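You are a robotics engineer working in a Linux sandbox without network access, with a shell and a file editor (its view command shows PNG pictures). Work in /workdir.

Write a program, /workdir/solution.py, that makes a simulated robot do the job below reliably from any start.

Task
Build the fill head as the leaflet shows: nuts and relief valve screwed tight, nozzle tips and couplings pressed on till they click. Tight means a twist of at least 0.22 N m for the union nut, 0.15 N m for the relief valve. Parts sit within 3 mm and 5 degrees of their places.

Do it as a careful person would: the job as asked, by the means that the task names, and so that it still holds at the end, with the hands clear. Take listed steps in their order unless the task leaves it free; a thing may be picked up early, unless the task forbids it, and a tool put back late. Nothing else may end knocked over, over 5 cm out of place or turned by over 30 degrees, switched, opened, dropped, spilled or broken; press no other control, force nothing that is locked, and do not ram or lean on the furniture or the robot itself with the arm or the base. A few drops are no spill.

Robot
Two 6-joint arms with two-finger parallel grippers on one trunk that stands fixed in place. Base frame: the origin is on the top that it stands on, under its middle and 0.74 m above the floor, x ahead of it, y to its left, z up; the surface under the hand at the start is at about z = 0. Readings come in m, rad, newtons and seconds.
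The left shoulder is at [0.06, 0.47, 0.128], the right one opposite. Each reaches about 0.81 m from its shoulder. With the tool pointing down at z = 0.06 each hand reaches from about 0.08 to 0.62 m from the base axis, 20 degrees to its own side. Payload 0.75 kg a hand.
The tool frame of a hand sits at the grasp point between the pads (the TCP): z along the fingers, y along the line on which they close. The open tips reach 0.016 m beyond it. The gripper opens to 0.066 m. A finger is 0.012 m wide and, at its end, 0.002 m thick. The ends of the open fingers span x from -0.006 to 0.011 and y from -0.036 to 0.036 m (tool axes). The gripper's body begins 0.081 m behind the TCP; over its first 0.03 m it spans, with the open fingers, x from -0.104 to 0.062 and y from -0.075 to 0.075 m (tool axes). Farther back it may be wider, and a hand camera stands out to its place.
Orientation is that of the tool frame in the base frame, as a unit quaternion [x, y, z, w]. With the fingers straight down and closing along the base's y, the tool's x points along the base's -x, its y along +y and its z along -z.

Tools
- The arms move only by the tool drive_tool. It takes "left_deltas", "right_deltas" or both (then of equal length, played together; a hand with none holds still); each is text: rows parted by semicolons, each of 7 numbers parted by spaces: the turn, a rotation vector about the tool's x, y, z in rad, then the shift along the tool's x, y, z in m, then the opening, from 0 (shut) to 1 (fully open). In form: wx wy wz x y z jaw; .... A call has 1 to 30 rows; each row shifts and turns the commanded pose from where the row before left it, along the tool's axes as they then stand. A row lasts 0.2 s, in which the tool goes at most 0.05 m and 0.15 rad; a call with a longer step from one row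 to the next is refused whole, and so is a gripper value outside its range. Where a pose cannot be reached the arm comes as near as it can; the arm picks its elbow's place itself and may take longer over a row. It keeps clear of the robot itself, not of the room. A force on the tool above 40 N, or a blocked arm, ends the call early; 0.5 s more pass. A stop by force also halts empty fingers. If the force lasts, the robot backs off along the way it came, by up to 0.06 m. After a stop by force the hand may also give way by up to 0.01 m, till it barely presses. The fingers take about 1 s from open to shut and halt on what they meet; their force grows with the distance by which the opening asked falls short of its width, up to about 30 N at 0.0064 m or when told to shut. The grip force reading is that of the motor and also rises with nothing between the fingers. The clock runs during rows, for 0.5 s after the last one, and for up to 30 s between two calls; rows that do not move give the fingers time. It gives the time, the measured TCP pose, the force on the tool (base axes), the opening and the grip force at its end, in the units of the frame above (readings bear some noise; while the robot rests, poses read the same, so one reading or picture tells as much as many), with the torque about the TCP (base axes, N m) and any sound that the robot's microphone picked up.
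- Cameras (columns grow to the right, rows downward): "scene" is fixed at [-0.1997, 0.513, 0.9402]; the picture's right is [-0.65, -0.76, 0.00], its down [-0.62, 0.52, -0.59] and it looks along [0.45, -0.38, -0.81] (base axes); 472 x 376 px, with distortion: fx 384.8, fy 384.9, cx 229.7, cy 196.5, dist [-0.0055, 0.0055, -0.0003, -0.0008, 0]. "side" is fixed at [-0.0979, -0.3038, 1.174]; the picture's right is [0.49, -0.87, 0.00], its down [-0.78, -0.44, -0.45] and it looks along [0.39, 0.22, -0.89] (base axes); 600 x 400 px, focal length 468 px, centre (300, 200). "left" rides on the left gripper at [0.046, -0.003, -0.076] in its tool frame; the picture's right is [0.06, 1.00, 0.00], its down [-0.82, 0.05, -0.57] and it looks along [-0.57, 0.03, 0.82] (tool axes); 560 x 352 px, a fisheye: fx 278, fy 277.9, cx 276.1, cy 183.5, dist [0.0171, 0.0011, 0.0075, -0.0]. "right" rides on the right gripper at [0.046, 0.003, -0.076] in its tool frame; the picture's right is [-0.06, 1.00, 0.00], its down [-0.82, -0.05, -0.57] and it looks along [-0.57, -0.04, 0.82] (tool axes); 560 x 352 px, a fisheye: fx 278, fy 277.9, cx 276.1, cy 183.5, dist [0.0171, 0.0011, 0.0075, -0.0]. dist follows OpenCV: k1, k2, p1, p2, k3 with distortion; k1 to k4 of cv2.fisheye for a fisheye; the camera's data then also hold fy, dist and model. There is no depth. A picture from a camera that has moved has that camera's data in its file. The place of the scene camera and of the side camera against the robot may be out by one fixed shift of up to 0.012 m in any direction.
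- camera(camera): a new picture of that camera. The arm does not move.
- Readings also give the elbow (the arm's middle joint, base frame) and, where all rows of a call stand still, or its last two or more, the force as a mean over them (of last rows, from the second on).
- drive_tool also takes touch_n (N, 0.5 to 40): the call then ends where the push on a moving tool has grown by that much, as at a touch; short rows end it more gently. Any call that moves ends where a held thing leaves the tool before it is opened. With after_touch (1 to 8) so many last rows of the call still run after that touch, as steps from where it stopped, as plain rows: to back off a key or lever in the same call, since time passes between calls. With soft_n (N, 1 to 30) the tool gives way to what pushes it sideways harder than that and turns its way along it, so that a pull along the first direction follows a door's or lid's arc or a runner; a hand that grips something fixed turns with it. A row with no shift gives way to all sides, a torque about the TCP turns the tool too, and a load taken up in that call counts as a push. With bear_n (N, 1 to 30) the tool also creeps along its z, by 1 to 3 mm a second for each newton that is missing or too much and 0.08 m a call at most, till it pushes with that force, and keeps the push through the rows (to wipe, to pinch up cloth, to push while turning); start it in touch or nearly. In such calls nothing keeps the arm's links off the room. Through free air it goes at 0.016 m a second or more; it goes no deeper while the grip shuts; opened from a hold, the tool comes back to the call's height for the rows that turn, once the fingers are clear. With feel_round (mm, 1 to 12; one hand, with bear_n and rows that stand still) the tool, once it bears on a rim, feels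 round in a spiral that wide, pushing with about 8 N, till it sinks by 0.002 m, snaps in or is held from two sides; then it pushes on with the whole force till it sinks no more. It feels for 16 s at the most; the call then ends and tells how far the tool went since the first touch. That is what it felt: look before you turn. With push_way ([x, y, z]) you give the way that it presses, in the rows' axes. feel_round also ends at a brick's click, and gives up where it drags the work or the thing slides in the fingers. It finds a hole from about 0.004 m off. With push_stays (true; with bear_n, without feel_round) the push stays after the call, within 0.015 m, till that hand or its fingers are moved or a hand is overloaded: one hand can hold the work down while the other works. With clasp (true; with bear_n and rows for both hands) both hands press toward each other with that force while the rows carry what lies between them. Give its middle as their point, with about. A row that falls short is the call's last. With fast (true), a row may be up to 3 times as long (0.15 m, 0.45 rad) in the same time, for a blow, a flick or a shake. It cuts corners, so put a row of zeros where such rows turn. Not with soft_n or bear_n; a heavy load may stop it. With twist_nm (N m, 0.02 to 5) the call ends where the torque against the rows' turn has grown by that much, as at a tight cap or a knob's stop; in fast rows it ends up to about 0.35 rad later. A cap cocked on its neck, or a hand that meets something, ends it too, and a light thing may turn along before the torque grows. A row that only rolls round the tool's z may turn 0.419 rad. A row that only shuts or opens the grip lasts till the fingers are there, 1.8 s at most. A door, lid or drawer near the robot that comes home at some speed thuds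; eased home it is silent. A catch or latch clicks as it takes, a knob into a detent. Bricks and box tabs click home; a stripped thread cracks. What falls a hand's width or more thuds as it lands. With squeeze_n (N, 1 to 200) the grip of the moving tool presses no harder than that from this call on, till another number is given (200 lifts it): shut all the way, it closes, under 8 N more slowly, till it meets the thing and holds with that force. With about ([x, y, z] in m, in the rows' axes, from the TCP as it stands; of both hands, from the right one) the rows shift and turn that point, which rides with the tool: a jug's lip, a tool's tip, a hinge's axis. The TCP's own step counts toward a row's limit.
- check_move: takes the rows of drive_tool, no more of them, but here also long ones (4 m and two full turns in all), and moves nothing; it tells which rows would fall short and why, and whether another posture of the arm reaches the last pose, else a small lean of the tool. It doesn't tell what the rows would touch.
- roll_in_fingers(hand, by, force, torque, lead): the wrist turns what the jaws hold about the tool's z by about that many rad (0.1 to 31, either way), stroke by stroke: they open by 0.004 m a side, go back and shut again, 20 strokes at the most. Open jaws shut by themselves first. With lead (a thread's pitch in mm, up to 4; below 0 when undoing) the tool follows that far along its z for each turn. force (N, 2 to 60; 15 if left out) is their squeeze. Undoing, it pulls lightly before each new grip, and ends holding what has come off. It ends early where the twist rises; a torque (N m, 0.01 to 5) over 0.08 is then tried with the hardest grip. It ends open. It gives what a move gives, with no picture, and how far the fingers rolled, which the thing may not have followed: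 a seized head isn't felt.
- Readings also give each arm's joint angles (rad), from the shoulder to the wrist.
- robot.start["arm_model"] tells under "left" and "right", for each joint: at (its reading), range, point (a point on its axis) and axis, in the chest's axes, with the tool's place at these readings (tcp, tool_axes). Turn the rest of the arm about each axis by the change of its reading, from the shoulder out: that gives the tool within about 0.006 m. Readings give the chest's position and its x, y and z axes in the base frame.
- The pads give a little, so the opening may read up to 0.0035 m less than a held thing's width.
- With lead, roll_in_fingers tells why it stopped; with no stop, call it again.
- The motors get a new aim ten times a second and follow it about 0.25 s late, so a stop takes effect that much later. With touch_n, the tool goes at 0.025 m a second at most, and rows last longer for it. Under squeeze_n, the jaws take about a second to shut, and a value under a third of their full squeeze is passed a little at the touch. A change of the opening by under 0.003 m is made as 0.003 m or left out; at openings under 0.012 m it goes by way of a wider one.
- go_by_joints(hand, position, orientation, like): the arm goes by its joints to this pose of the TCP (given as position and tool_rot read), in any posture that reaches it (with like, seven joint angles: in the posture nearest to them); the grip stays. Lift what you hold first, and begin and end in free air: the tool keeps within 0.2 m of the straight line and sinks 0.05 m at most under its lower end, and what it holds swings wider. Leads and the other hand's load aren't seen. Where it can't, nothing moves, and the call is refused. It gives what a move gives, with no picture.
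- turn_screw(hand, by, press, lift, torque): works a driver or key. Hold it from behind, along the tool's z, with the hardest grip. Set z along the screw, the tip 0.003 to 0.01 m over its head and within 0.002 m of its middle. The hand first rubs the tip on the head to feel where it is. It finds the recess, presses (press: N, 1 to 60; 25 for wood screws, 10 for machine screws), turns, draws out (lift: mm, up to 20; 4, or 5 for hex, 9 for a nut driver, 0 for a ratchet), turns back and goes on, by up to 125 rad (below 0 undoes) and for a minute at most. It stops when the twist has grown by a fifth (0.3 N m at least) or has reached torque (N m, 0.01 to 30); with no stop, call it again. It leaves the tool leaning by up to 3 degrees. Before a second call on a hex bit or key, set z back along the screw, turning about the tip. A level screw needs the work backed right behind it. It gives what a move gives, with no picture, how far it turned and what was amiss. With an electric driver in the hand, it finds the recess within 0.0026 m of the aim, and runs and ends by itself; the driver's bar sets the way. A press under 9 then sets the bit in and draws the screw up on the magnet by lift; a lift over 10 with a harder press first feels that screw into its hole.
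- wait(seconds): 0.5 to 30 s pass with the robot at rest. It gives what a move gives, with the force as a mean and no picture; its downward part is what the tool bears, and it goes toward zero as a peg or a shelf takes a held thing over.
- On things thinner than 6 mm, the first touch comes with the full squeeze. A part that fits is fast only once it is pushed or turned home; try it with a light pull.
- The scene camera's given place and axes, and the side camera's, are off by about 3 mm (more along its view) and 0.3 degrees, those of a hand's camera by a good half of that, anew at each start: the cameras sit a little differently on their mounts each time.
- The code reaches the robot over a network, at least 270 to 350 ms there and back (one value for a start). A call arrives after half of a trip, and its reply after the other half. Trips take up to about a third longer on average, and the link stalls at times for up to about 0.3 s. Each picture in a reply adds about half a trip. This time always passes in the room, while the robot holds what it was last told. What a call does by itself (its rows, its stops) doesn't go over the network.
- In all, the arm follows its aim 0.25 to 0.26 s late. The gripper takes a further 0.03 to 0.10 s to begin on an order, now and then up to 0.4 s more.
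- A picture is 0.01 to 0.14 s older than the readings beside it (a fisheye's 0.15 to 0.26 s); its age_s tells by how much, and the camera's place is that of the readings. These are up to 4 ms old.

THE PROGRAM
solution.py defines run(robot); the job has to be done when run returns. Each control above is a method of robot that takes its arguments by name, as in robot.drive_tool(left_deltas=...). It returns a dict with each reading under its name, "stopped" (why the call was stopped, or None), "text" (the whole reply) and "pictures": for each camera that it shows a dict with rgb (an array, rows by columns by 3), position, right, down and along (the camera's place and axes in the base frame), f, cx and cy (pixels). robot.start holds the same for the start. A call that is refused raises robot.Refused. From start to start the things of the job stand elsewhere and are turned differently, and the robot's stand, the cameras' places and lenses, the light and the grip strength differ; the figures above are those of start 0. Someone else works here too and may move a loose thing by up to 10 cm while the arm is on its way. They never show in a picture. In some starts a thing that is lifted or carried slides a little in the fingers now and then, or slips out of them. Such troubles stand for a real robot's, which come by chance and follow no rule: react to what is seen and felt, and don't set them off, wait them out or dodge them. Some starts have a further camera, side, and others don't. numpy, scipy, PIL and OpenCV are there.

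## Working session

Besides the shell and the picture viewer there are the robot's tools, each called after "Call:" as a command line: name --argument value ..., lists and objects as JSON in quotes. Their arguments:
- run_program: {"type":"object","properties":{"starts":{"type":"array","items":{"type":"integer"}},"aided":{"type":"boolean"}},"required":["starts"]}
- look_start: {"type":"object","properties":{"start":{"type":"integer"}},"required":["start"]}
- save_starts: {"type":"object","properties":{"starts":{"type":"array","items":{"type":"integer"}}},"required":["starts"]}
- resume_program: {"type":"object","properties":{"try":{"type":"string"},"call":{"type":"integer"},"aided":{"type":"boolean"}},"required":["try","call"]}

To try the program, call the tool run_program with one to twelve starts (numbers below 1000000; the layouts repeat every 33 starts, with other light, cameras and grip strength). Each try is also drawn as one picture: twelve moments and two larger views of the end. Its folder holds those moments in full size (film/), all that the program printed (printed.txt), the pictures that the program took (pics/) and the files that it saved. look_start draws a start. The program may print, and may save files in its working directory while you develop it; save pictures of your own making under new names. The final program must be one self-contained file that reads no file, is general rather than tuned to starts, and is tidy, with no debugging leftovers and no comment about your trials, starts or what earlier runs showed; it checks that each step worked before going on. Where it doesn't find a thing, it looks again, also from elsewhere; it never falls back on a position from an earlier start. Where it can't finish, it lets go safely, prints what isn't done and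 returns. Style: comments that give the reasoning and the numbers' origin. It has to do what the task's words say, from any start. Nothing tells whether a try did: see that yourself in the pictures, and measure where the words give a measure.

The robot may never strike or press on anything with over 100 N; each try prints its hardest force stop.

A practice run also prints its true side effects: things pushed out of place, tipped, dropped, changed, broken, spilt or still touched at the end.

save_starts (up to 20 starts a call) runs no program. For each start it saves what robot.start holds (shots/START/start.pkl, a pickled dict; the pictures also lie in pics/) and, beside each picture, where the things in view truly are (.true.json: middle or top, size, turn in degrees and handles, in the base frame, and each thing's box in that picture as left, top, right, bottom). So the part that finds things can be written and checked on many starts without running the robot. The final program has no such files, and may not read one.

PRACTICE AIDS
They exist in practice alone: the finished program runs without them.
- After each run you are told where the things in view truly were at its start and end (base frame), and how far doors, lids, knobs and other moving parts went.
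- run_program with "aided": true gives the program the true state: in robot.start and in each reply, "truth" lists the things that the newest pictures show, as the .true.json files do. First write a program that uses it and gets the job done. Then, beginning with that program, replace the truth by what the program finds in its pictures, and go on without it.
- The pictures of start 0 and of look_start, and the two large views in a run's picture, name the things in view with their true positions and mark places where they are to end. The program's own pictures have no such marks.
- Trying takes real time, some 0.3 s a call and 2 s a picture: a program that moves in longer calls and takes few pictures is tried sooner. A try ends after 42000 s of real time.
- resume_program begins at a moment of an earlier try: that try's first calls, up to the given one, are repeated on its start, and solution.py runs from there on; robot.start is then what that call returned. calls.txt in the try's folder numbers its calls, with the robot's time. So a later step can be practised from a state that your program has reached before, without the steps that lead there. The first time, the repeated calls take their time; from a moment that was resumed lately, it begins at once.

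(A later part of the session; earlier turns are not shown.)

```bash
cd /workdir && cat src/50_cell.py src/55_grasps.py
```

```text
# --------------------------------------------------------------------------
# The work cell: what stands where, and looking at it.
# --------------------------------------------------------------------------

# The line of sight (tool axes) through the middle of the picture's part above the fingers.
SIGHT = unit(np.array([-0.3, 0, 0.95]))
# The tallest loose things, the tubes in their rack, stay below this.
UNSEEN_HEIGHT = 135 * MM
# A thing is there if it shows with this clarity; the bare table gives about half of it.
CLEAR = 0.3


def table_tint(view):
    """The tint of the bare table, which fills most of a picture taken from high up."""
    tint = view.tint()[(view.free > 0) & (view.rgb[..., 1] > 40)]
    tint = tint[tint[:, 1] > -0.1]
    return np.median(tint[tint[:, 0] > np.percentile(tint[:, 0], 90) - 0.1], 0)


class Cell:
    def __init__(self, robot):
        self.robot = robot
        self.arms = [Arm(robot, "left"), Arm(robot, "right")]
        self.manifold = None
        self.plate, self.parts, self.rack, self.seats = [], [], [], leaflet_steps()
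        # Until the table has been surveyed, tubes may stand anywhere and the leaflet anywhere behind.
        self.floor, self.rng = UNSEEN_HEIGHT, np.random.default_rng(0)
        self.leaflet = [Body(Box((0, -550, 0), (10, 550, 270)), frame(at=0.5 * X))]

    def bodies(self, without=()):
        stand = [Body(shape, frame(at=(arm.shoulder + arm.state[arm.BASE]) * [1, 1, 0]))
                 for arm in self.arms for shape in (ARM_BASE, BASE_BOX)]
        return [b for b in [Body(POLE, frame())] + stand + self.plate + self.rack + self.leaflet + self.parts
                if b not in without]

    def other(self, arm):
        return self.arms[arm is self.arms[0]]

    def space(self, arm, without=()):
        upper, fore, _, tool = self.other(arm).links(self.other(arm).q)
        limbs = [Body(shape, pose) for shape, pose in zip(LIMBS, (upper, fore, tool))]
        return Space(self.bodies([arm.held, *without]) + limbs, self.floor)

    def travel(self, arm, goal):
        arm.above = None
        load = arm.held and Hull(apply(arm.grip, arm.held.shape.skin))
        path = self.space(arm).route(arm, goal, max(arm.width, arm.jaw * FULL_OPENING), load, self.rng)
        if not arm.follow(path):
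            raise Trouble("stopped on the way: " + arm.reply["stopped"])

    def viewpoint(self, arm, target, azimuth, tilt, distance):
        """The joints at which the hand camera has the target in the free part of its picture."""
        turn = tool_turn(azimuth, tilt)
        return arm.joints_for(frame(turn, target - turn @ (distance * SIGHT + arm.given_mount[:3, 3])), False)

    # ---- the manifold, and the arms' errors

    def find_manifold(self, view):
        """Its place in a plan of the picture: a grey rectangle of its size with table beside it."""
        step = 4 * MM
        x, y = np.meshgrid(np.arange(0.1, 0.48, step), np.arange(-0.45, 0.45, step), indexing="ij")
        uv = view.pixels(np.stack([x, y, 0 * x + PLATE_TOP], -1))
        grey = sample(view.foreign().astype(np.float32), uv) * (sample(view.rgb, uv)[..., 0] > 55)
        vote = ((2 * grey - 1) * view.shows(uv)).astype(np.float32)
        size = np.round((PLATE.high - PLATE.low)[1::-1] / step).astype(int)
        inner, outer = (cv2.boxFilter(vote, -1, tuple(size + k), normalize=False) for k in (0, 12))
        score = (2 * inner - outer) / size.prod()
        best = np.unravel_index(score.argmax(), score.shape)
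        return frame(at=(x[best], y[best], 0)) if score[best] > 0.85 else None

    def landmarks(self, arm):
        """The edges of the manifold and of the tubes that stand in it, as far as nothing hides them."""
        if arm.held:
            arm.held.pose = arm.tool() @ arm.grip
        near = [b for b in self.bodies(self.plate[:6] + self.leaflet) if norm(b.pose[:2, 3] - self.manifold[:2, 3]) < 0.3]
        sources = [unhidden(manifold_edges, self.manifold, near)]
        for seat in self.seats:
            if seat.kind is TUBE and seat.part:
                sources.append(unhidden(lambda eye, at=seat.place: moved_edges(frame(at=at), TUBE.edges(eye - at)[::2]),
                                        self.manifold, [body for body in near if body is not seat.part] + self.plate[:1]))
        return lambda eye: np.vstack([source(eye) for source in sources])

    def sight_manifold(self, arm, view=None):
        """Take a picture and correct the arm's model by where the manifold shows in it."""
        view = view or arm.look()
        sensitivity = arm.sensitivity(self.manifold)
        covariance = sensitivity @ arm.covariance @ sensitivity.T + spread(*[3e-4] * 3, *[0.1 * MM] * 3)
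        fit = Fit(view, invert(view.pose) @ self.manifold, covariance, self.landmarks(arm))
        view.fixed = fit.matched >= 25 and fit.share > 0.6 and fit.surprise() < 5
        if view.fixed:
            arm.learn(sensitivity, fit)
            view.pose, view.mount = arm.tool() @ arm.mount(), arm.mount()
        view.fit = fit
        return view

    def sight_loose(self, arm, part, shift):
        """Find a part near where it is thought to rest. Its known height also corrects the arm's model."""
        view = self.sight_manifold(arm)
        near = [body for body in self.bodies([part]) if body.distance(part.middle()[None])[0] < 0.12]

        def fit_of(guess):
            sensitivity = arm.sensitivity(guess.pose)
            covariance = sensitivity @ arm.covariance @ sensitivity.T + guess.doubt(shift)
            return Fit(view, invert(view.pose) @ guess.pose, covariance, unhidden(guess.edges, guess.pose, near))

        fit, reverse = fit_of(part), fit_of(part.turned_over())
        if reverse.quality > max(fit.quality + 0.1, 0.5):
            part.pose = view.pose @ reverse.pose
            raise Trouble("the " + part.shape.name + " lies the other way round")
        if fit.matched < 10 or fit.quality < CLEAR:
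            part.state = "lost"
            raise Trouble("the " + part.shape.name + " is not where it was")
        arm.learn(arm.sensitivity(part.pose), fit)
        part.pose = arm.tool() @ arm.mount() @ fit.pose

    def place_manifold(self, pose):
        self.manifold = pose
        pieces = [(PLATE, 0 * Z), (BRACKETS, 0 * Z), *((PORT, place) for place in PORT_PLACES),
                  (POST, BEER_PLACE), (STUD, STUD_PLACE), (POST, GAS_PLACE)]
        self.plate = [Body(shape, shifted(pose, place)) for shape, place in pieces]

    def calibrate(self, arm):
        """Look at the manifold from high up in postures that differ as much as they can."""
        rng, space, first = self.rng, self.space(arm), self.manifold is None
        if first:
            # The manifold is put where the first picture has it; the base's place takes up the error.
            arm.covariance[arm.BASE, arm.BASE] += spread(0.03, 0.03, 0)
        postures = []
        while len(postures) < 60:
            target = (0.3 * X if first else self.manifold[:3, 3]) + [0, rng.uniform(-0.05, 0.15) * arm.sign, PLATE_TOP]
            q = self.viewpoint(arm, target, rng.uniform(-np.pi, np.pi), rng.uniform(-0.7, 0.7), rng.uniform(0.2, 0.34))
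            if q is not None and abs(q[5]) < 2.2 and abs(q[3]) < 1.3 and space.gap(arm, q, FULL_OPENING) >= space.FAR:
                postures.append(q)
        postures.sort(key=lambda q: -(arm.forward(q) @ arm.given_mount)[2, 3] + 0.3 * arm.forward(q)[2, 2])
        done, tints, mounted = [], [], False
        while len(done) < 7:
            if len(postures) < 44:
                raise Trouble("the " + arm.side + " hand's camera doesn't make out the manifold")
            q = postures.pop(0)
            self.travel(arm, q)
            view = arm.look()
            mounted = mounted or arm.learn_mount(view)
            tints.append(table_tint(view))
            arm.table_tint = view.table_tint = np.median(tints, 0)
            if self.manifold is None and (pose := self.find_manifold(view)) is not None:
                self.place_manifold(pose)
            if self.manifold is not None and self.sight_manifold(arm, view).fixed:
                done.append(q)
                postures.sort(key=lambda p: -norm((p - np.array(done)) * [2, 1, 1, 1, 1, 0.4]).min())
        # Put the room's origin back where the robot has its own, as well as the arms so far tell.
        calibrated = [arm] if first else self.arms
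        error = np.mean([each.state[each.BASE] for each in calibrated], 0) * [1, 1, 0]
        for each in calibrated:
            each.state[each.BASE] -= error
        self.place_manifold(shifted(self.manifold, -error))

    def park(self, arm):
        q = arm.joints_for(frame(tool_turn(0.5 * arm.sign, 0), (0.3, 0.6 * arm.sign, 0.27)))
        if abs(q - arm.q).max() > 0.1:
            self.travel(arm, q)

    # ---- the loose things

    def survey_postures(self, arm, scatter):
        """High over the arm's half of the table, with the camera turned all ways."""
        stations, space = [(0.24, 0.20), (0.38, 0.16), (0.42, 0.36), (0.41, 0.56), (0.28, 0.62), (0.28, 0.40)], self.space(arm)
        for k, (x, y) in enumerate(stations):
            at = np.array([x, y * arm.sign, 0.23]) + scatter * self.rng.uniform(-1, 1, 3) * [0.05, 0.1, 0]
            for roll in np.array([-2.1, 0, 2.1])[::(-1) ** k] + scatter * self.rng.uniform(-0.7, 0.7):
                for tilt in (-0.15, 0, 0.15):
                    q = arm.joints_for(frame(tool_turn(heading(at - arm.shoulder) + roll, tilt), at))
                    if q is not None and space.gap(arm, q, FULL_OPENING) > 20 * MM:
                        yield q
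                        break

    def missing(self):
        """The kinds of part of which fewer are known than the leaflet needs."""
        return list(Counter(seat.kind for seat in self.seats) - Counter(part.shape for part in self.parts))

    def survey(self):
        """Look the table over; while parts are missing, again from other places, and heeding fainter signs."""
        views, self.floor = [], UNSEEN_HEIGHT
        try:
            for attempt, least in enumerate((0.44, 0.37, CLEAR)):
                for arm in self.arms:
                    arm.jaw = 1.0
                    for q in self.survey_postures(arm, attempt > 0):
                        self.travel(arm, q)
                        views.append(self.sight_manifold(arm))
                    self.park(arm)
                self.take_stock(views, least)
                if not self.missing():
                    break
        finally:
            self.floor = 0.0

    def take_stock(self, views, least):
        """Keep what is still seen in its place, and look for the rest where the table isn't bare."""
        self.rack = [rack for rack in self.rack if clarity(rack, views, self.bodies(), 1.5 * MM) > CLEAR]
        self.parts = [part for part in self.parts if part.state == "fitted"
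                      or part.state == "loose" and clarity(part, views, self.bodies(), 1.5 * MM) > CLEAR]
        known = self.bodies(self.leaflet)
        plan, found = Plan(views, known), []
        # The rack is the narrowest thing that is wider than a bell.
        for blob in plan.blobs(55 * MM):
            pose, length, width = plan.rectangle(blob)
            if 0.39 < length < 0.48 and 0.5 < pose[0, 3] < 0.8 and width > 0.08:
                turn = rot_z((heading(pose[:3, 1]) + np.pi / 2) % np.pi - np.pi / 2)
                foot = frame(turn, pose[:3, 3] - turn[:, 0] * width / 2)
                self.leaflet = [Body(LEAFLET_FOOT, foot), Body(LEAFLET, foot @ frame(rot_y(LEAFLET_LEAN)))]
                plan.strike(pose, length, width)
            elif abs(length - 0.195) < 0.02 and abs(width - 0.067) < 0.015 and plan.apart(blob):
                self.rack = [Rack(pose)]
                clarity(self.rack[0], views, known, 3 * MM)
                plan.strike(pose, length, width)
        for blob in plan.blobs(6 * MM):
            if plan.rectangle(blob)[1] < 0.13 and plan.apart(blob):
                found += identify(plan, blob, self.missing(), views, known)
        for rack, place in product(self.rack, RACK_PLACES):
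            tube = Part(TUBE, frame(at=apply(rack.pose, place)))
            found.append((clarity(tube, views, known + self.rack, 1 * MM), tube))
        self.admit(found, views, 0.44)
        for kind in self.missing():
            found += Rummage(plan, views, self.bodies(), self.plate[:2] + self.rack).find(kind)
        self.admit(found, views, least)

    def admit(self, found, views, least):
        """Take in the clearest of these parts, as many as are missing; no two can be in one place."""
        for value, part in sorted(found, key=lambda each: -each[0]):
            vacant = all(min(other.distance(part.middle()[None]), part.distance(other.middle()[None])) > 3 * MM for other in self.parts)
            reach = min(norm((part.middle() - arm.shoulder)[:2]) for arm in self.arms)
            if value > least and vacant and 0.12 < reach < 0.68 and part.middle()[0] > -0.05 and part.shape in self.missing():
                part.shade = shade_of(part, views)
                self.parts.append(part)
# --------------------------------------------------------------------------
# Choosing grips. The parts are round, so a grip is given by its style and
# by the hand's spin about the part's axis.
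# --------------------------------------------------------------------------

# As a rule the pads close across the part's axis at its waist, and the hand leans from that axis.
# A part that lies against something is pinched wherever there is room: askew, at any share of its length.
Style = namedtuple("Style", "lean skew share", defaults=[0, None])
STYLES = [Style(np.radians(lean)) for lean in [0, 180] + [
    side * lean for lean in (12, 25, 37, 45, 52, 62, 76, 90, 106, 120, 135, 155) for side in (1, -1)]]
PINCHES = [Style(*each) for each in product(np.radians([55, 72, 90, 108, 125, 135]), np.arange(16) * np.pi / 8, (0.2, 0.5, 0.8))]
SPINS = np.arange(24) * np.pi / 12
# The point (tool axes) that grips: in the pads' middle, 6 mm short of their ends.
PAD = np.array([3.5, 0, 10]) * MM
# Beyond this tilt of the hand its body meets the table or the manifold.
MOST_TILT = 1.1
# A push at a greater lean bends the wrist too much to stay straight.
MOST_PRESSING_LEAN = 0.5
# What a hand must keep from other things at a grip; it is placed to about 1.5 mm.
LEAST_GAP, EASY_GAP = 2.5 * MM, 12 * MM
# What it is worth to save setting a part down once more, against tilt (rad) and tight gaps.
LEG_COST = 3
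# The room between each open finger and the part, and what it costs to have less of it.
SPARES = (5 * MM, 0), (2.5 * MM, 1.5)


@lru_cache(None)
def grip_for(kind, style):
    """A part's pose in the tool, and its width between the pads.

    At lean 0 its top points at the wrist; above 0, to the fisheye's side.
    """
    turn = rot_y(np.pi / 2 - style.lean) @ rot_z(style.skew) @ rot_y(np.pi / 2)
    if not style.share:
        return frame(turn, PAD - kind.waist * turn[:, 2]), kind.girth
    grip = frame(turn, PAD - style.share * kind.length * turn[:, 2])
    x, y, _ = (apply(grip, kind.skin) - PAD).T
    y = y[abs(x) < 12 * MM]
    return shifted(grip, -(y.max() + y.min()) / 2 * Y), np.ptp(y)


def strain(q):
    """A cost that grows near the joints' limits and the stretched elbow, where the arm is placed less well."""
    cramped = np.maximum(0.3 - np.minimum(q - LOWEST, HIGHEST - q), 0).sum()
    return 0.3 * abs(q[3]) + 0.1 * abs(q[5]) + 4 * cramped + 2.5 * max(1.1 - q[2], 0)


Hold = namedtuple("Hold", "cost arm style grip tool width opening")
Leg = namedtuple("Leg", "cost start take goal give")


class Station:
    """A pose at which a part is taken up or set down, by a straight move of rise from above."""

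    def __init__(self, planner, space, kind, pose, rise, seat=None):
        self.arms, self.failures = planner.arms, planner.failures
        self.space, self.kind, self.pose, self.rise = space, kind, pose, rise
        self.seat, self.holds = seat, {}

    def hold(self, arm, style):
        """The best way for this arm to hold the part here in this style; None if there is none."""
        if (arm, style) not in self.holds:
            self.holds[arm, style] = self.search(arm, style)
        return self.holds[arm, style]

    def search(self, arm, style):
        kind, standing = self.kind, abs(self.pose[2, 2]) > 0.99
        if style.share and standing and (self.pose[2, 2] > 0 or style.skew % np.pi):
            return None
        # A nut's ends differ only by their holes, so the camera has to face its top before it may go on a tube.
        if kind is NUT and not standing and -1.2 < style.lean < 0:
            return None
        if self.seat and self.seat.pressed and abs(style.lean) > MOST_PRESSING_LEAN:
            return None
        options, best, axis = [], None, along(self.pose[:3, 2], self.pose[:3, 3])
        grip, width = grip_for(kind, style)
        if style.share:     # the pads hold best square to the part, near its middle, and not on a cone
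            radii = np.interp(style.share * kind.length + np.array([-MM, MM]), *kind.profile.T[::-1])
            doubt = 2 * abs(np.sin(2 * style.skew)) + 3 * abs(style.share - 0.5) + min(2 * np.ptp(radii) / MM, 4)
        else:               # at a lean of 0.47 the fisheye sees a part end on, and can't tell where a long one's foot is
            doubt = (kind.length / 0.09) ** 2 * np.exp(-((style.lean - 0.47) / 0.4) ** 2)
        # The fingers close along a level line: any line will do for a standing part.
        for spin in SPINS if standing else (0, np.pi):
            tool = axis @ frame(rot_z(spin)) @ invert(grip)
            tilt = np.arccos(-tool[2, 2].clip(-1, 1))
            if tilt < MOST_TILT and (q := arm.joints_for(tool, False)) is not None:
                cost = strain(q) + tilt + doubt + self.failures[kind, arm, style]
                options += [Hold(cost + extra, arm, style, grip, tool, width, width + 2 * spare)
                            for spare, extra in SPARES if width + 2 * spare < FULL_OPENING]
        for option in sorted(options, key=lambda hold: hold.cost):
            if best and option.cost > best.cost:
                break
            gap = self.gap(option)
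            cost = option.cost + 3 * max(0, 1 - gap / EASY_GAP)
            if gap > LEAST_GAP and (not best or cost < best.cost):
                best = option._replace(cost=cost)
        return best

    def gap(self, hold):
        """The least gap that the open hand keeps on its way down to a hold."""
        least = np.inf
        for height in np.linspace(0, self.rise, 2 + int(self.rise / (25 * MM))):
            q = hold.arm.joints_for(shifted(hold.tool, height * Z), False)
            least = min(least, 0 if q is None else self.space.gap(hold.arm, q, hold.opening))
            if least <= LEAST_GAP:
                break
        return least

    def link(self, other, styles=STYLES):
        """The best leg by which one arm brings the part from here to another station, or None."""
        first, second = sorted((self, other), key=lambda station: -len(station.holds))
        legs = [Leg(self.hold(*how).cost + other.hold(*how).cost, self, self.hold(*how), other, other.hold(*how))
                for how in product(self.arms, styles) if first.hold(*how) and second.hold(*how)]
        return min(legs, key=lambda leg: leg.cost, default=None)


def cheapest(ways):
    return min(ways, key=lambda way: sum(leg.cost + LEG_COST for leg in way), default=None)


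def plan_way(start, goal, stops):
    """The legs that bring a part from start to goal, set down at up to two of the stops between."""
    ways = [[leg] for leg in [start.link(goal)] if leg]
    if ways and ways[0][0].cost < LEG_COST + 2:
        return ways[0]
    if not any(start.hold(*how) for how in product(start.arms, STYLES)):
        return None
    firsts, lasts = [], []
    for stop in stops:
        last = stop.link(goal)
        first = start.link(stop) if last or len(firsts) < 24 else None
        firsts, lasts = firsts + [first] * bool(first), lasts + [last] * bool(last)
        if first and last:
            ways.append([first, last])
            if len(ways) > 8:
                break
    if not ways:
        pairs = sorted(product(firsts, lasts), key=lambda pair: pair[0].cost + pair[1].cost)
        ways = islice(([first, middle, last] for first, last in pairs if (middle := first.goal.link(last.start))), 12)
    return cheapest(ways)
```

```bash
cd /workdir && cat src/58_ways.py src/60_hands.py
```

```text
class Planner(Cell):
    RISE = 40 * MM      # over a loose part: the fingers then clear its neighbours, and it fills the picture

    def __init__(self, robot):
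        super().__init__(robot)
        # How often a grip (kind, arm, lean) has come to nothing; it costs that much more.
        self.failures = Counter()

    def seat_pose(self, seat, height=0.0):
        return shifted(self.manifold, seat.place + height * Z)

    def bare_spots(self, part):
        """Places on the table with room for a part and the fingers, spread out, the most useful first."""
        grid = np.array(list(product(np.arange(0.1, 0.5, 0.02), np.arange(-0.5, 0.5, 0.02), [10 * MM])))
        room = np.min([body.distance(grid) for body in self.bodies([part])], 0) - part.shape.length / 2
        grid, room = grid[room > 25 * MM], room[room > 25 * MM]
        # Both arms reach best in the middle, in front of the manifold.
        worth = np.minimum(room, 60 * MM) * 4 - norm(grid - 0.18 * X)
        spots = []
        for spot in grid[np.argsort(-worth)]:
            if all(norm(spot - other) > 0.05 + 0.12 * abs(spot[1]) for other in spots):
                spots.append(spot)
        return spots

    def stops(self, part, space, rests, seat=None):
        """Stations at which a part may wait: a tube in a free port, anything on the table."""
        kind = part.shape
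        for other in self.seats if kind is TUBE else ():
            inside = self.seat_pose(other, 30 * MM)[None, :3, 3]
            taken = any(each.distance(inside)[0] < 0 for each in self.parts if each.state != "held")
            if other.kind is TUBE and other is not seat and not taken:
                yield self.seat_station(other, space)
        for spot, rest in product(self.bare_spots(part), rests):
            for yaw in np.arange(12) * 5 * np.pi / 6 if rest else [0]:
                yield Station(self, space, kind, kind.resting(rest, yaw, spot), self.RISE)

    def seat_station(self, seat, space, rise=None):
        height = 0 if seat.pressed else seat.rest
        return Station(self, space, seat.kind, self.seat_pose(seat, height), rise or seat.entry - height + 15 * MM, seat)

    def way(self, part, seat):
        space = Space(self.bodies([part]))
        start = Station(self, space, part.shape, part.pose, self.RISE)
        return plan_way(start, self.seat_station(seat, space), self.stops(part, space, part.shape.rests[:2], seat))

    def clearing(self, part):
        """A leg that brings a hemmed-in part, or else one of its neighbours, into the open; with that part."""
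        near = [each for each in self.parts if each.state == "loose" and norm(each.middle() - part.middle()) < 0.1]
        for each in sorted(near, key=lambda each: norm(each.middle() - part.middle())):
            space = Space(self.bodies([each]))
            start = Station(self, space, each.shape, each.pose, self.RISE)
            # What stands on its head is laid on its side; no hand can turn it further in one go.
            stops = (stop for stop in self.stops(each, space, [np.pi / 2] if each.pose[2, 2] < -0.9 else each.shape.rests[:2])
                     if not stop.seat and norm(stop.pose[:3, 3] - part.middle()) > 0.1)
            legs = (start.link(stop, STYLES + PINCHES) for stop in stops)
            if legs := list(islice(filter(None, legs), 4)):
                return each, min(legs, key=lambda leg: leg.cost)
        return None, None

    def next_leg(self, seat):
        """The part to take up next for this seat, and where to bring it."""
        for part in self.candidates(seat):
            if way := self.way(part, seat):
                return part, way[0]
        for blocked in self.candidates(seat):
            part, leg = self.clearing(blocked)
            if leg:
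                return part, leg
        raise Trouble("there is no " + seat.kind.name + " that a hand can bring")

    def candidates(self, seat):
        """The loose parts that may go on a seat, the nearest first."""
        parts = [part for part in self.parts if part.shape is seat.kind and part.state == "loose"]
        if seat.kind is COUPLING:
            # The grey one goes on first, and is told by being the brighter of the two.
            return [] if COUPLING in self.missing() else [max(parts, key=lambda part: part.shade)]
        return sorted(parts, key=lambda part: norm(part.middle() - self.seat_pose(seat)[:3, 3]))
# --------------------------------------------------------------------------
# Taking parts up and setting them down.
# --------------------------------------------------------------------------

FULL_SQUEEZE = 200
# A free hand stays up to 5 mm above its aim. Aimed this far below, it bears with about 12 N.
BEARING = 7.5 * MM


class Hands(Planner):
    def line(self, arm, start, end):
        """The joints along a straight move of the tool; None if some of it is out of reach."""
        move = to_twist(invert(start) @ end)
        count = 1 + int(norm(move[3:]) / (20 * MM) + norm(move[:3]) / 0.2)
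        path = [arm.joints_for(start @ from_twist(move * (k + 1) / count)) for k in range(count)]
        return None if any(q is None for q in path) else path

    def glide(self, arm, end, step=12 * MM, **options):
        path = self.line(arm, arm.tool(arm.aim), end)
        if path is None:
            raise Trouble("out of the " + arm.side + " arm's reach")
        return arm.follow(path, step=step, **options)

    def go_to(self, arm, tool):
        q = arm.joints_for(tool)
        if q is None:
            raise Trouble("out of the " + arm.side + " arm's reach")
        self.park(self.other(arm))
        self.travel(arm, q)
        arm.above = tool

    def open_to(self, arm, opening):
        """Have the fingers open this wide before the next move, and whenever they have to back out."""
        arm.opening, arm.jaw = opening, opening / FULL_OPENING

    def back_out(self, arm):
        """Go straight up to the height from which the hand came down."""
        if not arm.held and arm.width < arm.opening - 2 * MM:
            arm.set_jaw(arm.opening)
        if arm.above is not None:
            above, arm.above, tool = arm.above, None, arm.tool()
            straight = shifted(tool, max(above[2, 3] - tool[2, 3], 0) * Z)
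            self.glide(arm, straight if self.line(arm, tool, straight) else above)

    def sight_held(self, arm, view, doubt=0.1):
        """Fit the held part in the picture; the pads leave it free to slide and swing between them.

        doubt is 1 for a new grip. A small part's distance and lean show only weakly, so a slip
        is believed only if it explains clearly more of the picture.
        """
        kind, camera = arm.held.shape, invert(view.mount)
        fingers = [Body(hull, frame()) for hull in hand_hulls(round(arm.width / MM) + 2)[:2]]
        carry = carry_over(invert(arm.grip) @ frame(at=PAD))
        spreads = doubt ** 2 * spread(0.012, 0.02, 0.012, 1.2 * MM, 0.4 * MM, 1.2 * MM), spread(0.01, 0.15, 0.01, 4 * MM, 0.3 * MM, 4 * MM)
        firm, slid = (Fit(view, camera @ arm.grip, carry @ each @ carry.T,
                          unhidden(kind.edges, arm.grip, fingers, 0.3 * MM), view.lit) for each in spreads)
        if slid.quality > firm.quality + 0.15 and slid.share > 0.4:
            arm.grip = view.mount @ slid.pose
        elif doubt == 1 and firm.share > 0.5:
            arm.grip = view.mount @ firm.pose

    def take(self, part, hold, rise):
        arm, kind, expected = hold.arm, part.shape, part.pose
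        self.open_to(arm, hold.opening)
        self.go_to(arm, shifted(hold.tool, rise * Z))
        self.sight_loose(arm, part, 2.5 * MM)
        # The hand follows the part's shift and, if it lies on its side, its turn.
        waists = [apply(pose, kind.waist * Z) for pose in (expected, part.pose)]
        turn = (heading(part.pose[:3, 2]) - heading(expected[:3, 2])) * (abs(expected[2, 2]) < 0.9)
        tool = frame(rot_z(turn), waists[1]) @ frame(at=-waists[0]) @ hold.tool
        self.glide(arm, shifted(tool, 4 * MM * Z))
        arm.home_in(shifted(tool, 4 * MM * Z), within=0.8 * MM)
        self.glide(arm, tool, free=False)
        arm.set_jaw(0, squeeze_n=FULL_SQUEEZE)
        # The pads give by up to 3.5 mm. A part that is pinched askew may swing round to any width.
        if not (3 * MM if hold.style.share else hold.width - 4.5 * MM) < arm.width < hold.width + 1.5 * MM:
            part.state = "lost"
            raise Trouble("the fingers didn't close on the " + kind.name)
        arm.held, arm.style, part.state = part, hold.style, "held"
        arm.grip = invert(arm.tool()) @ tool @ hold.grip
        arm.grip[1, 3] = hold.grip[1, 3]
        self.glide(arm, shifted(tool, rise * Z))
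        self.sight_held(arm, arm.look(), 1)

    def over(self, hold, height):
        """The tool's pose that has the held part at this height over where the hold was to put it."""
        grip = hold.arm.grip
        swing = Rotation.align_vectors([grip[:3, 2]], [hold.grip[:3, 2]])[0].as_matrix()
        return shifted(hold.tool @ hold.grip, height * Z) @ invert(frame(swing @ hold.grip[:3, :3], grip[:3, 3]))

    def height(self, hold, q=None):
        """How far the held part's foot is over where the hold was to put it."""
        return (hold.arm.tool(q) @ hold.arm.grip - hold.tool @ hold.grip)[2, 3]

    def hover(self, hold, height, aside=0):
        """Bring the held part's foot right over its place, by the manifold in the hand's pictures."""
        arm = hold.arm
        self.glide(arm, shifted(self.over(hold, height), aside))
        for _ in range(3):
            self.sight_held(arm, self.sight_manifold(arm))
            tool = shifted(self.over(hold, height), aside)
            miss = norm(arm.miss(tool, arm.grip[:3, 3])[:2])
            arm.home_in(tool, arm.grip[:3, 3])
            if miss < 1.5 * MM:
                break

    def sink(self, hold, height, aside=0):
        """Go down step by step, till the part's foot is at this height (True) or bears on something."""
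        arm, top, free = hold.arm, self.height(hold), max(hold.arm.thrust, 3)
        while (now := self.height(hold)) > height + 1 * MM:
            # Rims come near the start and the end of the way; between them it is quicker.
            stride = np.clip(min(top - now - 20 * MM, now - height - 20 * MM), 0, 25 * MM)
            aim = max(now - BEARING - stride, height - 0.5 * BEARING)
            if not self.glide(arm, shifted(self.over(hold, aim), aside), step=7 * MM, free=False):
                return False
            # Pushed hard against a rim, a part would creep on by sliding between the pads.
            if now - self.height(hold) < (2.5 if arm.thrust > free + 11 else 0.7) * MM:
                break
        return self.height(hold) < height + 3 * MM

    def gauge(self, arm, seat):
        """How high a part stands over its seat, by a picture from close by."""
        part, view = seat.part, self.sight_manifold(arm)
        pose = self.seat_pose(seat, self.seat_height(seat))
        near = [b for b in self.bodies([part, *self.plate]) if b.distance(part.middle()[None])[0] < 0.12]
        fit = Fit(view, invert(view.pose) @ pose, spread(0.02, 0.02, 0.01, 0.7 * MM, 0.7 * MM, 3 * MM),
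                  unhidden(part.shape.edges, pose, near))
        if fit.share < 0.4:
            raise Trouble("the " + seat.name + " isn't seen on its seat")
        part.pose = view.pose @ fit.pose
        return self.seat_height(seat)

    def seat_height(self, seat):
        return (seat.part.pose - self.seat_pose(seat))[2, 3]

    def let_go(self, hold, state):
        arm, part = hold.arm, hold.arm.held
        part.pose, part.state, arm.held = arm.tool() @ arm.grip, state, None
        arm.opening = hold.opening
        arm.set_jaw(hold.opening)
        return part

    def lay_down(self, hold, station):
        arm = hold.arm
        self.go_to(arm, self.over(hold, station.rise))
        self.sight_held(arm, self.sight_manifold(arm))
        self.glide(arm, self.over(hold, 4 * MM))
        self.sink(hold, -1 * MM)
        part = self.let_go(hold, "loose")
        self.back_out(arm)
        part.pose = station.pose
        self.sight_loose(arm, part, 4 * MM)

    def insert(self, hold, station):
        """Bring the held part down on its seat, as far as it goes without force."""
        arm, seat = hold.arm, station.seat
        floor = (self.seat_pose(seat) - station.pose)[2, 3]
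        self.go_to(arm, self.over(hold, station.rise))
        seat.begun = True
        for attempt in range(7):
            aside = rot_z(attempt * 2.2) @ X * 1.3 * MM * (attempt > 1)
            self.hover(hold, floor + seat.entry + 5 * MM, aside)
            if self.sink(hold, max(floor + seat.rest, 0), aside):
                return
        raise Trouble("the " + seat.name + " doesn't go on")

    def put_down(self, hold, station):
        """Leave the held part at a stop."""
        if not station.seat:
            return self.lay_down(hold, station)
        self.insert(hold, station)
        self.let_go(hold, "loose").pose = station.pose
        self.back_out(hold.arm)
```

```bash
cd /workdir && cat src/65_fitting.py src/70_job.py x_dev.py
```

```text
# --------------------------------------------------------------------------
# Screwing and pressing.
# --------------------------------------------------------------------------

# Spins about a seat: a stroke goes from first to last, and at entry the hand comes and goes.
Swing = namedtuple("Swing", "arm grip first last entry opening")


class Fitter(Hands):
    def turned(self, seat, grip, spin, height):
        """The tool's pose with this grip on a seat's part, at this spin and this height over the seat."""
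        return self.seat_pose(seat, height) @ frame(rot_z(spin)) @ invert(grip)

    def swing(self, seat):
        """The longest clockwise stroke that a hand can make round a seat at ease.

        The palm would meet a tube's top, so a nut is gripped aslant, and the next tubes end the stroke.
        """
        kind, space, swings = seat.kind, Space(self.bodies([seat.part])), []
        opening, spins = kind.girth + 8 * MM, np.radians(np.arange(0, 720, 3))
        for arm, lean in product(self.arms, [0] if kind is VALVE else np.radians([-52, -45, -37, -30, 45, 52])):
            # Straight over a part and on the tool's own axis, the roll joint alone turns it.
            grip = shifted(grip_for(kind, Style(lean))[0], -PAD * X * (lean == 0))

            def clear(spin, height):
                q = arm.joints_for(self.turned(seat, grip, spin, height), False)
                return q is not None and strain(q) < 2 and space.gap(arm, q, opening) > 3.5 * MM

            free = np.tile([clear(spin, 0) and clear(spin, seat.rest) for spin in spins[:len(spins) // 2]], 2)
            labels, count = label(free)
            for run in (spins[labels == k + 1] for k in range(count)):
                inside_out = sorted(run, key=lambda spin: abs(spin - run.mean()))
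                entry = next((spin for spin in inside_out
                              if all(clear(spin, h) for h in np.linspace(0, seat.entry + 10 * MM, 5))), None)
                if entry is not None:
                    worst = max(strain(arm.joints_for(self.turned(seat, grip, spin, 0), False)) for spin in run)
                    swings.append((np.ptp(run) / (1 + worst), Swing(arm, grip, run[-1], run[0], entry, opening)))
        if not swings:
            raise Trouble("no hand can turn the " + seat.name)
        return max(swings, key=lambda each: each[0])[1]

    def stroke(self, seat, swing, end, height, shut, row=0.13, **options):
        """Swing the hand round the seat to this spin, gripping or open, by this angle a row. Gives the angle."""
        arm, middle = swing.arm, (swing.first + swing.last) / 2

        def spin():
            return middle + wrap(heading((arm.tool(arm.aim) @ swing.grip)[:3, 0]) - middle)

        start = spin()
        path = [arm.joints_for(self.turned(seat, swing.grip, each, height))
                for each in np.linspace(start, end, 2 + int(abs(end - start) / row))[1:]]
        arm.jaw = 0 if shut else swing.opening / FULL_OPENING
        arm.follow([q for q in path if q is not None], free=not shut, squeeze_n=FULL_SQUEEZE, **options)
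        return start - spin()

    def screw(self, seat):
        """Turn the part stroke by stroke until it is down on its seat and resists with its twist and more."""
        swing = self.swing(seat)
        arm, height = swing.arm, seat.rest
        self.open_to(arm, swing.opening)
        self.go_to(arm, self.turned(seat, swing.grip, swing.entry, seat.entry + 10 * MM))
        for level in (height + 15 * MM, height):
            self.sight_manifold(arm)
            self.glide(arm, self.turned(seat, swing.grip, swing.entry, level))
        turned, seen_at, met, tight = 0, -np.inf, False, False
        try:
            while not tight:
                self.stroke(seat, swing, swing.first, height, False)
                if turned - seen_at > 2 or met:
                    height, seen_at = np.clip(self.gauge(arm, seat), 0, seat.rest), turned
                # Both threads take three turns and a bit; five leave room for slipping.
                if turned > 5 * 2 * np.pi:
                    raise Trouble("the " + seat.name + " doesn't get tight")
                arm.home_in(self.turned(seat, swing.grip, swing.first, height), PAD, 1.5 * MM)
                # After a stop at speed the hand swings back and may loosen the part, so the last strokes creep.
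                # They fit in one call, since each call counts the twist from its own start.
                end, row = (max(swing.last, swing.first - 0.65), 0.025) if met else (swing.last, 0.13)
                angle = self.stroke(seat, swing, end, height - 1 * MM, True, row, twist_nm=seat.twist + 0.04)
                resisted = "torque" in (arm.reply["stopped"] or "")
                # A tight part stops such a stroke at once. The stop comes 0.25 s late, which adds 0.3 N m or so.
                turned, met, tight = turned + angle, met or resisted, met and resisted and angle < 0.4
        finally:
            self.stroke(seat, swing, swing.entry, height, False)
        self.gauge(arm, seat)
        self.back_out(arm)

    def push(self, arm, home, point):
        """Press down with a point of the tool, harder and harder, till the part clicks home (True).

        home is the tool's pose with the part seated. The joints are sent ahead by what they will
        give, so the push stays straight; it ends at the robot's own stop of 40 N.
        """
        for force in range(6, 43, 3):
            height = -arm.miss(home, point)[2]
            q = arm.joints_for(shifted(home, (height - 1 * MM) * Z))
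            if arm.clicked or q is None or height < -3 * MM:
                break
            # A joint's friction acts against the load while the part sticks, and against the way down once it moves.
            give, down = arm.yielding(q, point), arm.joints_for(shifted(home, (height - 2 * MM) * Z))
            arm.aim, arm.direction = q, (np.sign(give) + np.sign(give if down is None else down - q)) / 2
            if not arm.follow([q], free=False, load=force * give):
                break
        self.glide(arm, shifted(home, -arm.miss(home, point)[2] * Z), free=False)
        return arm.clicked

    def best_hold(self, seat, rise, lean_cost=0):
        """The best hold on a seat's part from which the hand can rise this far; another one next time."""
        station = self.seat_station(seat, Space(self.bodies([seat.part])), rise)
        holds = [hold for how in product(self.arms, STYLES) if (hold := station.hold(*how))]
        if not holds:
            raise Trouble("no hand can get at the " + seat.name)
        hold = min(holds, key=lambda hold: hold.cost + lean_cost * abs(hold.style.lean))
        self.failures[seat.kind, hold.arm, hold.style] += 0.2
        return hold

    def press(self, seat):
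        """Press a part home with the fingertips on its shoulder, where they can't slide off it."""
        kind, tips = seat.kind, PAD + 6 * MM * Z
        hold = self.best_hold(seat, seat.rest + kind.length - kind.waist + 24 * MM, 10)
        arm, home = hold.arm, shifted(hold.tool, self.seat_pose(seat, kind.shoulder)[:3, 3] - apply(hold.tool, tips))
        near = shifted(home, (seat.rest + kind.length - kind.shoulder + 3 * MM) * Z)
        self.open_to(arm, 12 * MM)
        self.go_to(arm, shifted(near, 15 * MM * Z))
        for _ in range(2):
            self.sight_manifold(arm)
            self.glide(arm, near)
        arm.home_in(near, tips)
        self.glide(arm, shifted(home, seat.rest * Z), step=7 * MM, free=False)
        arm.clicked = False
        clicked = self.push(arm, home, tips)
        self.back_out(arm)
        if clicked:
            seat.part.pose = self.seat_pose(seat)
        elif not self.inspect(seat):
            raise Trouble("the " + seat.name + " has come off")

    def inspect(self, seat):
        """Whether a look from close by shows a part on this seat."""
        rise = seat.entry + 30 * MM
        hold = self.best_hold(seat, rise)
        seat.part = seat.part or Part(seat.kind, self.seat_pose(seat, seat.rest), "fitted")
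        self.open_to(hold.arm, hold.opening)
        self.go_to(hold.arm, shifted(hold.tool, rise * Z))
        self.sight_manifold(hold.arm)
        self.glide(hold.arm, shifted(hold.tool, 10 * MM * Z))
        try:
            self.gauge(hold.arm, seat)
        except Trouble:
            seat.part.state, seat.part = "lost", None
        self.back_out(hold.arm)
        if seat.part and seat.part not in self.parts:
            self.parts.append(seat.part)
        return seat.part is not None
# --------------------------------------------------------------------------
# The job.
# --------------------------------------------------------------------------

class Job(Fitter):
    ATTEMPTS = 8

    def get_ready(self):
        for arm in self.arms:
            arm.synchronise()
        self.park(self.arms[1])
        for arm in self.arms:
            self.calibrate(arm)
            self.park(arm)
        self.survey()

    def bring(self, seat):
        """Bring a part to the seat, planning anew wherever it has been set down on the way."""
        for _ in range(6):
            part, (_, start, take, goal, give) = self.next_leg(seat)
            try:
                self.take(part, take, start.rise)
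                if goal.seat is seat:
                    return self.fit(give, goal)
                self.put_down(give, goal)
            except Trouble:
                self.failures[part.shape, take.arm, take.style] += 1
                raise
        raise Trouble("the " + seat.kind.name + " gets no nearer to its seat")

    def fit(self, hold, station):
        arm, seat = hold.arm, station.seat
        arm.clicked = False
        self.insert(hold, station)
        seat.done = seat.pressed and self.push(arm, self.over(hold, 0), arm.grip[:3, 3])
        seat.part = self.let_go(hold, "fitted")
        if seat.pressed:
            seat.part.pose = self.seat_pose(seat, seat.rest * (not seat.done))
        else:
            self.gauge(arm, seat)
        self.back_out(arm)

    def step(self, seat):
        if not seat.part:
            self.bring(seat)
        if seat.twist:
            self.screw(seat)
        elif seat.pressed and not seat.done:
            self.press(seat)
        # Heights are gauged to about 0.5 mm, and the task allows 3 mm.
        if self.seat_height(seat) > 2 * MM:
            raise Trouble("the " + seat.name + " is stuck above its seat")
        seat.part.pose, seat.done = self.seat_pose(seat), True

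    def clear_hands(self):
        """Get both hands out of the work and empty, setting down what they hold."""
        for arm in self.arms:
            self.back_out(arm)
            if arm.held:
                style = arm.style if arm.style.share else Style(np.arctan2(arm.grip[0, 2], -arm.grip[2, 2]))
                stops = self.stops(arm.held, Space(self.bodies([arm.held])), [*arm.held.shape.rests, 0])
                stops = (stop for stop in stops if stop.hold(arm, style))
                # A place that has come to nothing is passed over the next time.
                stop = next(islice(stops, self.failures[arm.held], None), None)
                self.failures[arm.held] += 1
                if not stop:
                    raise Trouble("no place to set the " + arm.held.shape.name + " down")
                self.put_down(stop.hold(arm, style), stop)

    def recover(self, seat):
        """Find out how things stand after a step has gone wrong."""
        self.clear_hands()
        self.parts = [part for part in self.parts if part.state != "lost"]
        if not (seat.begun and (seat.part or seat.kind in self.missing()) and self.inspect(seat)):
            seat.begun = False
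            self.survey()

    def assemble(self):
        for seat in self.seats:
            for attempt in range(self.ATTEMPTS):
                try:
                    if attempt:
                        self.recover(seat)
                    self.step(seat)
                    break
                except Trouble as trouble:
                    print(f"{seat.name}: {trouble}")
            else:
                return

    def release(self, arm):
        """With no place to bring a part to, lower it where the hand is till it bears, and let go."""
        if arm.held:
            tool = arm.above = arm.tool()
            lowest = apply(tool @ arm.grip, arm.held.shape.skin)[:, 2].min()
            hold = Hold(0, arm, arm.style, arm.grip, shifted(tool, -lowest * Z), arm.width, arm.width + 8 * MM)
            self.sink(hold, 0)
            self.let_go(hold, "lost")

    def finish(self):
        for attempt in range(4):
            try:
                for arm in self.arms if attempt > 1 else ():
                    self.release(arm)
                self.clear_hands()
                for arm in self.arms:
                    self.park(arm)
                return
            except Trouble as trouble:
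                print(trouble)


def run(robot):
    job = Job(robot)
    try:
        job.get_ready()
        job.assemble()
    except (Trouble, robot.Refused) as trouble:
        print(trouble)
    job.finish()
    left = [seat.name for seat in job.seats if not seat.done]
    print("Not done: " + ", ".join(left) if left else "The fill head is complete.")
import pickle, time, os, glob, traceback
np.set_printoptions(linewidth=200, suppress=True, precision=1)
LOG, MOVES, TR = [], [], open('trace.txt', 'w', buffering=1)
def tr(*a): print(*a, file=TR)
def keep(view, arm, tag, **more):
    LOG.append(dict(tag=tag, side=arm.side, file=os.path.abspath('views/%04d.png' % len(LOG)), pose=view.pose, mount=view.mount,
                    width=arm.width, focal=view.focal, centre=view.centre, bend=view.bend, q=arm.q, n=arm.robot.n, tint=getattr(arm, 'table_tint', None),
                    kind=arm.held and arm.held.shape.name, grip=getattr(arm, 'grip', None), fits=[], **more))
    os.makedirs('views', exist_ok=True); cv2.imwrite(LOG[-1]['file'], view.rgb.astype(np.uint8))
    view.entry = LOG[-1]; view.index = len(LOG) - 1
class Proxy:
    def __init__(self, robot, n=0): self.r, self.n, self.start, self.Refused = robot, n, robot.start, robot.Refused
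    def __getattr__(self, name):
        f = getattr(self.r, name)
        def call(**k):
            self.n += 1
            return f(**k)
        return call
def checkpoint(cell, tag):
    cell.ck = 1
    names = {id(v): k for k, v in globals().items() if isinstance(v, (type, Turned, Box, Hull)) or type(v).__name__ == 'Kind'}
    class P(pickle.Pickler):
        def persistent_id(self, o): return 'ROBOT' if isinstance(o, Proxy) else names.get(id(o))
    with open('ck_%04d_%s.pkl' % (cell.robot.n, tag.replace(' ', '_')), 'wb') as f: P(f).dump(cell)
    tr('=== checkpoint', cell.robot.n, tag)
def restore(robot, run, n):
    robot.n = n
    class U(pickle.Unpickler):
        def persistent_load(self, k): return robot if k == 'ROBOT' else globals()[k]
    c = U(open(glob.glob('/workdir/runs/%s/ck_%04d_*' % (run, n))[0], 'rb')).load()
    c.__class__ = globals().get('Job', Fitter)
    if not hasattr(c, 'seats'): c.seats = leaflet_steps()
    for s, new in zip(c.seats, leaflet_steps()): s.__dict__.update({k: v for k, v in new.__dict__.items() if k not in ('part', 'done', 'begun') or k not in s.__dict__})
    for a in c.arms:
        a.jaw_sent = a.jaw
        for k, v in dict(thrust=0, above=None, opening=FULL_OPENING, clicked=False, grip=None, style=Style(0)).items(): a.__dict__.setdefault(k, v)
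    c.failures = Counter()
    for k, v in dict(failures=Counter(), rng=np.random.default_rng(0)).items(): c.__dict__.setdefault(k, v)
    for p in c.parts: p.state = p.state.replace('racked', 'loose')
    for s in c.seats: s.done = s.done or bool(s.part and 'ck' not in c.__dict__)
    return c
def dump(cell):
    pickle.dump(dict(log=LOG, manifold=cell.manifold, moves=MOVES), open('log.pkl', 'wb'))
def extra(r):
    return ' '.join(l for l in r['text'].split('\n') if not l.startswith(('t:', 'left_', 'right_', 'chest', 'left joints', 'right joints')))[:700]
_send = Arm.send
def _logged_send(self, commands, **k):
    q0, c0 = self.q, self.command; ok = None
    try: ok = _send(self, commands, **k)
    finally: _log_move(self, q0, c0, ok)
    return ok
def _log_move(self, q0, c0, ok):
    t = self.tool()[:3, 3]
    MOVES.append(dict(side=self.side, q0=q0, c0=c0, q=self.q, c=self.command, aim=self.aim, d=self.direction, n=self.robot.n, w=self.width, ok=ok))
    tr('  %d %.0fs %s' % (self.robot.n, self.reply['t'], self.side[0]), np.round(t * 1e3).astype(int), 'off', (t - self.tool(self.aim)[:3, 3]) * 1e3, 'w%.1f g%.0f F' % (self.width * 1e3, self.reply[self.side + '_grip_force']), np.round(self.reply.get(self.side + '_mean force', self.reply[self.side + '_force'])).astype(int), 'Mz %.2f' % self.reply[self.side + '_moment'][2], extra(self.reply))
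Arm.send = _logged_send
_look = Arm.look
def _logged_look(self):
    v = _look(self); keep(v, self, ''); return v
Arm.look = _logged_look
_fit = Fit.__init__
def _logged_fit(self, view, *a, **k):
    _fit(self, view, *a, **k)
    import sys; who = sys._getframe(1).f_code.co_qualname.replace('.<locals>.<genexpr>', '').split('.')[-1]
    if hasattr(view, 'entry'):
        view.entry['fits'].append((who, getattr(self, 'samples', None), self.guess, self.pose))
        if Fit.quiet is not None: return Fit.quiet.append(self)
        d = view.pose[:3, :3] @ (self.pose - self.guess)[:3]
        tr('    v%d %s n%d sh%.2f q%.2f' % (view.index, who, self.matched, self.share, self.quality), 'd', d[:, 3] * 1e3, 'ax', np.degrees(d[:, 2]))
Fit.__init__ = _logged_fit
_held = Hands.sight_held
def _logged_held(self, arm, view, *a):
    g = arm.grip.copy(); Fit.quiet = []; _held(self, arm, view, *a); f = Fit.quiet; Fit.quiet = None
    pad = apply(invert(g), PAD)
    tr('    v%d held n%d q%.2f/%.2f' % (view.index, f[0].matched, f[0].quality, f[1].quality), *(['pad', (apply(arm.grip, pad) - PAD) * 1e3, 'lean %.1f' % np.degrees(to_twist(arm.grip @ invert(g))[1])] if (g != arm.grip).any() else []), 'SLID' * int(f[1].quality > f[0].quality + 0.15))
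Hands.sight_held = _logged_held; Fit.quiet = None

_gauge = Hands.gauge
def _logged_gauge(self, arm, seat, *a):
    h = _gauge(self, arm, seat, *a); p = seat.part.pose
    tr('GAUGE', seat.name, (p - self.seat_pose(seat))[:3, 3] * 1e3, 'ax', np.degrees(p[:2, 2])); return h
Hands.gauge = _logged_gauge

def lean_of(h): return '%d' % round(np.degrees(h.style.lean)) + ('/%d/%.1f' % (np.degrees(h.style.skew), h.style.share) if h.style.share else '')
def wrap_method(cls, name, before=None, after=None):
    f = getattr(cls, name)
    def g(self, *a, **k):
        if before: before(self, *a, **k)
        r = f(self, *a, **k)
        if after: after(self, r, *a, **k)
        return r
    setattr(cls, name, g)
import resource
def stamp(c): return '%d %.0fs cpu %.0f mem %d' % (c.robot.n, max(a.reply['t'] for a in c.arms), time.process_time(), resource.getrusage(resource.RUSAGE_SELF).ru_maxrss / 1024)
def show_stock(c, r, views, least):
    tr('STOCK', stamp(c), 'views %d..%d' % (views[0].index, views[-1].index), 'missing', [k.name for k in c.missing()], 'rack', len(c.rack), 'leaflet', len(c.leaflet))
    for p in c.parts:
        if p.state != 'fitted': tr('   part', p.shape.name, np.round(p.middle() * 1e3), 'tilt %.0f shade %.2f' % (np.degrees(np.arccos(p.pose[2, 2].clip(-1, 1))), p.shade))
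def show_way(c, way, part, seat):
    tr('WAY', seat.name, np.round(part.middle() * 1e3), 'NONE' if not way else ' > '.join('%s%s(%.1f+%.1f)' % (l.take.arm.side[0], lean_of(l.take), l.take.cost, l.give.cost) for l in way))
def show_swing(c, s, seat): tr('SWING', s.arm.side, 'lean %.0f' % np.degrees(np.arctan2(s.grip[0, 2], -s.grip[2, 2])), np.degrees([s.first, s.last, s.entry]))
def step_done(c, r, seat):
    tr('DONE', seat.name, stamp(c)); checkpoint(c, seat.name); dump(c)
wrap_method(Job, 'take_stock', after=show_stock)
wrap_method(Job, 'way', after=show_way)
wrap_method(Job, 'clearing', after=lambda c, r, p: tr('WAY clearing', r[1] and (r[0].shape.name, r[1].take.arm.side, lean_of(r[1].take), '%.1f' % r[1].take.cost, np.round(r[1].goal.pose[:2, 3] * 1e3))))
wrap_method(Job, 'swing', after=show_swing)
wrap_method(Job, 'step', after=step_done)
wrap_method(Job, 'get_ready', after=lambda c, r: (checkpoint(c, 'survey'), dump(c)))
wrap_method(Job, 'recover', before=lambda c, seat: checkpoint(c, 'trouble'))
wrap_method(Job, 'push', after=lambda c, r, *a: tr('PUSH clicked', r))
wrap_method(Job, 'inspect', after=lambda c, r, *a: tr('INSPECT', r))
wrap_method(Job, 'sink', after=lambda c, r, hold, h, *a: tr('SINK', hold.arm.held.shape.name, r, '%.1f of %.1f F%.0f' % (c.height(hold) * 1e3, h * 1e3, hold.arm.thrust)))
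JOBS = []
wrap_method(Job, '__init__', after=lambda c, r, robot: JOBS.append(c))
_trouble = Trouble.__init__
def _logged_trouble(self, text):
    import sys; f = sys._getframe(1); names = []
    while f and len(names) < 9:
        if f.f_code.co_name not in ('g', '_logged_send', '_logged_gauge'): names.append(f.f_code.co_name)
        f = f.f_back
    _trouble(self, text); tr('TROUBLE', text, '<', ' '.join(names[:5]))
Trouble.__init__ = _logged_trouble
_run = run
def run(robot):
    try: _run(Proxy(robot))
    finally: dump(JOBS[0])
def resumed(robot, run, n, seats=None, recover=False):
    job = restore(Proxy(robot), run, n); everything = job.seats
    try:
        todo = [job.seats[i] for i in seats] if seats else [s for s in job.seats if not s.done]
        for seat in todo:
            for attempt in range(4):
                try:
                    if attempt or recover: job.recover(seat); recover = False
                    job.step(seat); break
                except Trouble as e: print(seat.name, e)
            else: break
        job.finish()
    finally: dump(job)
```

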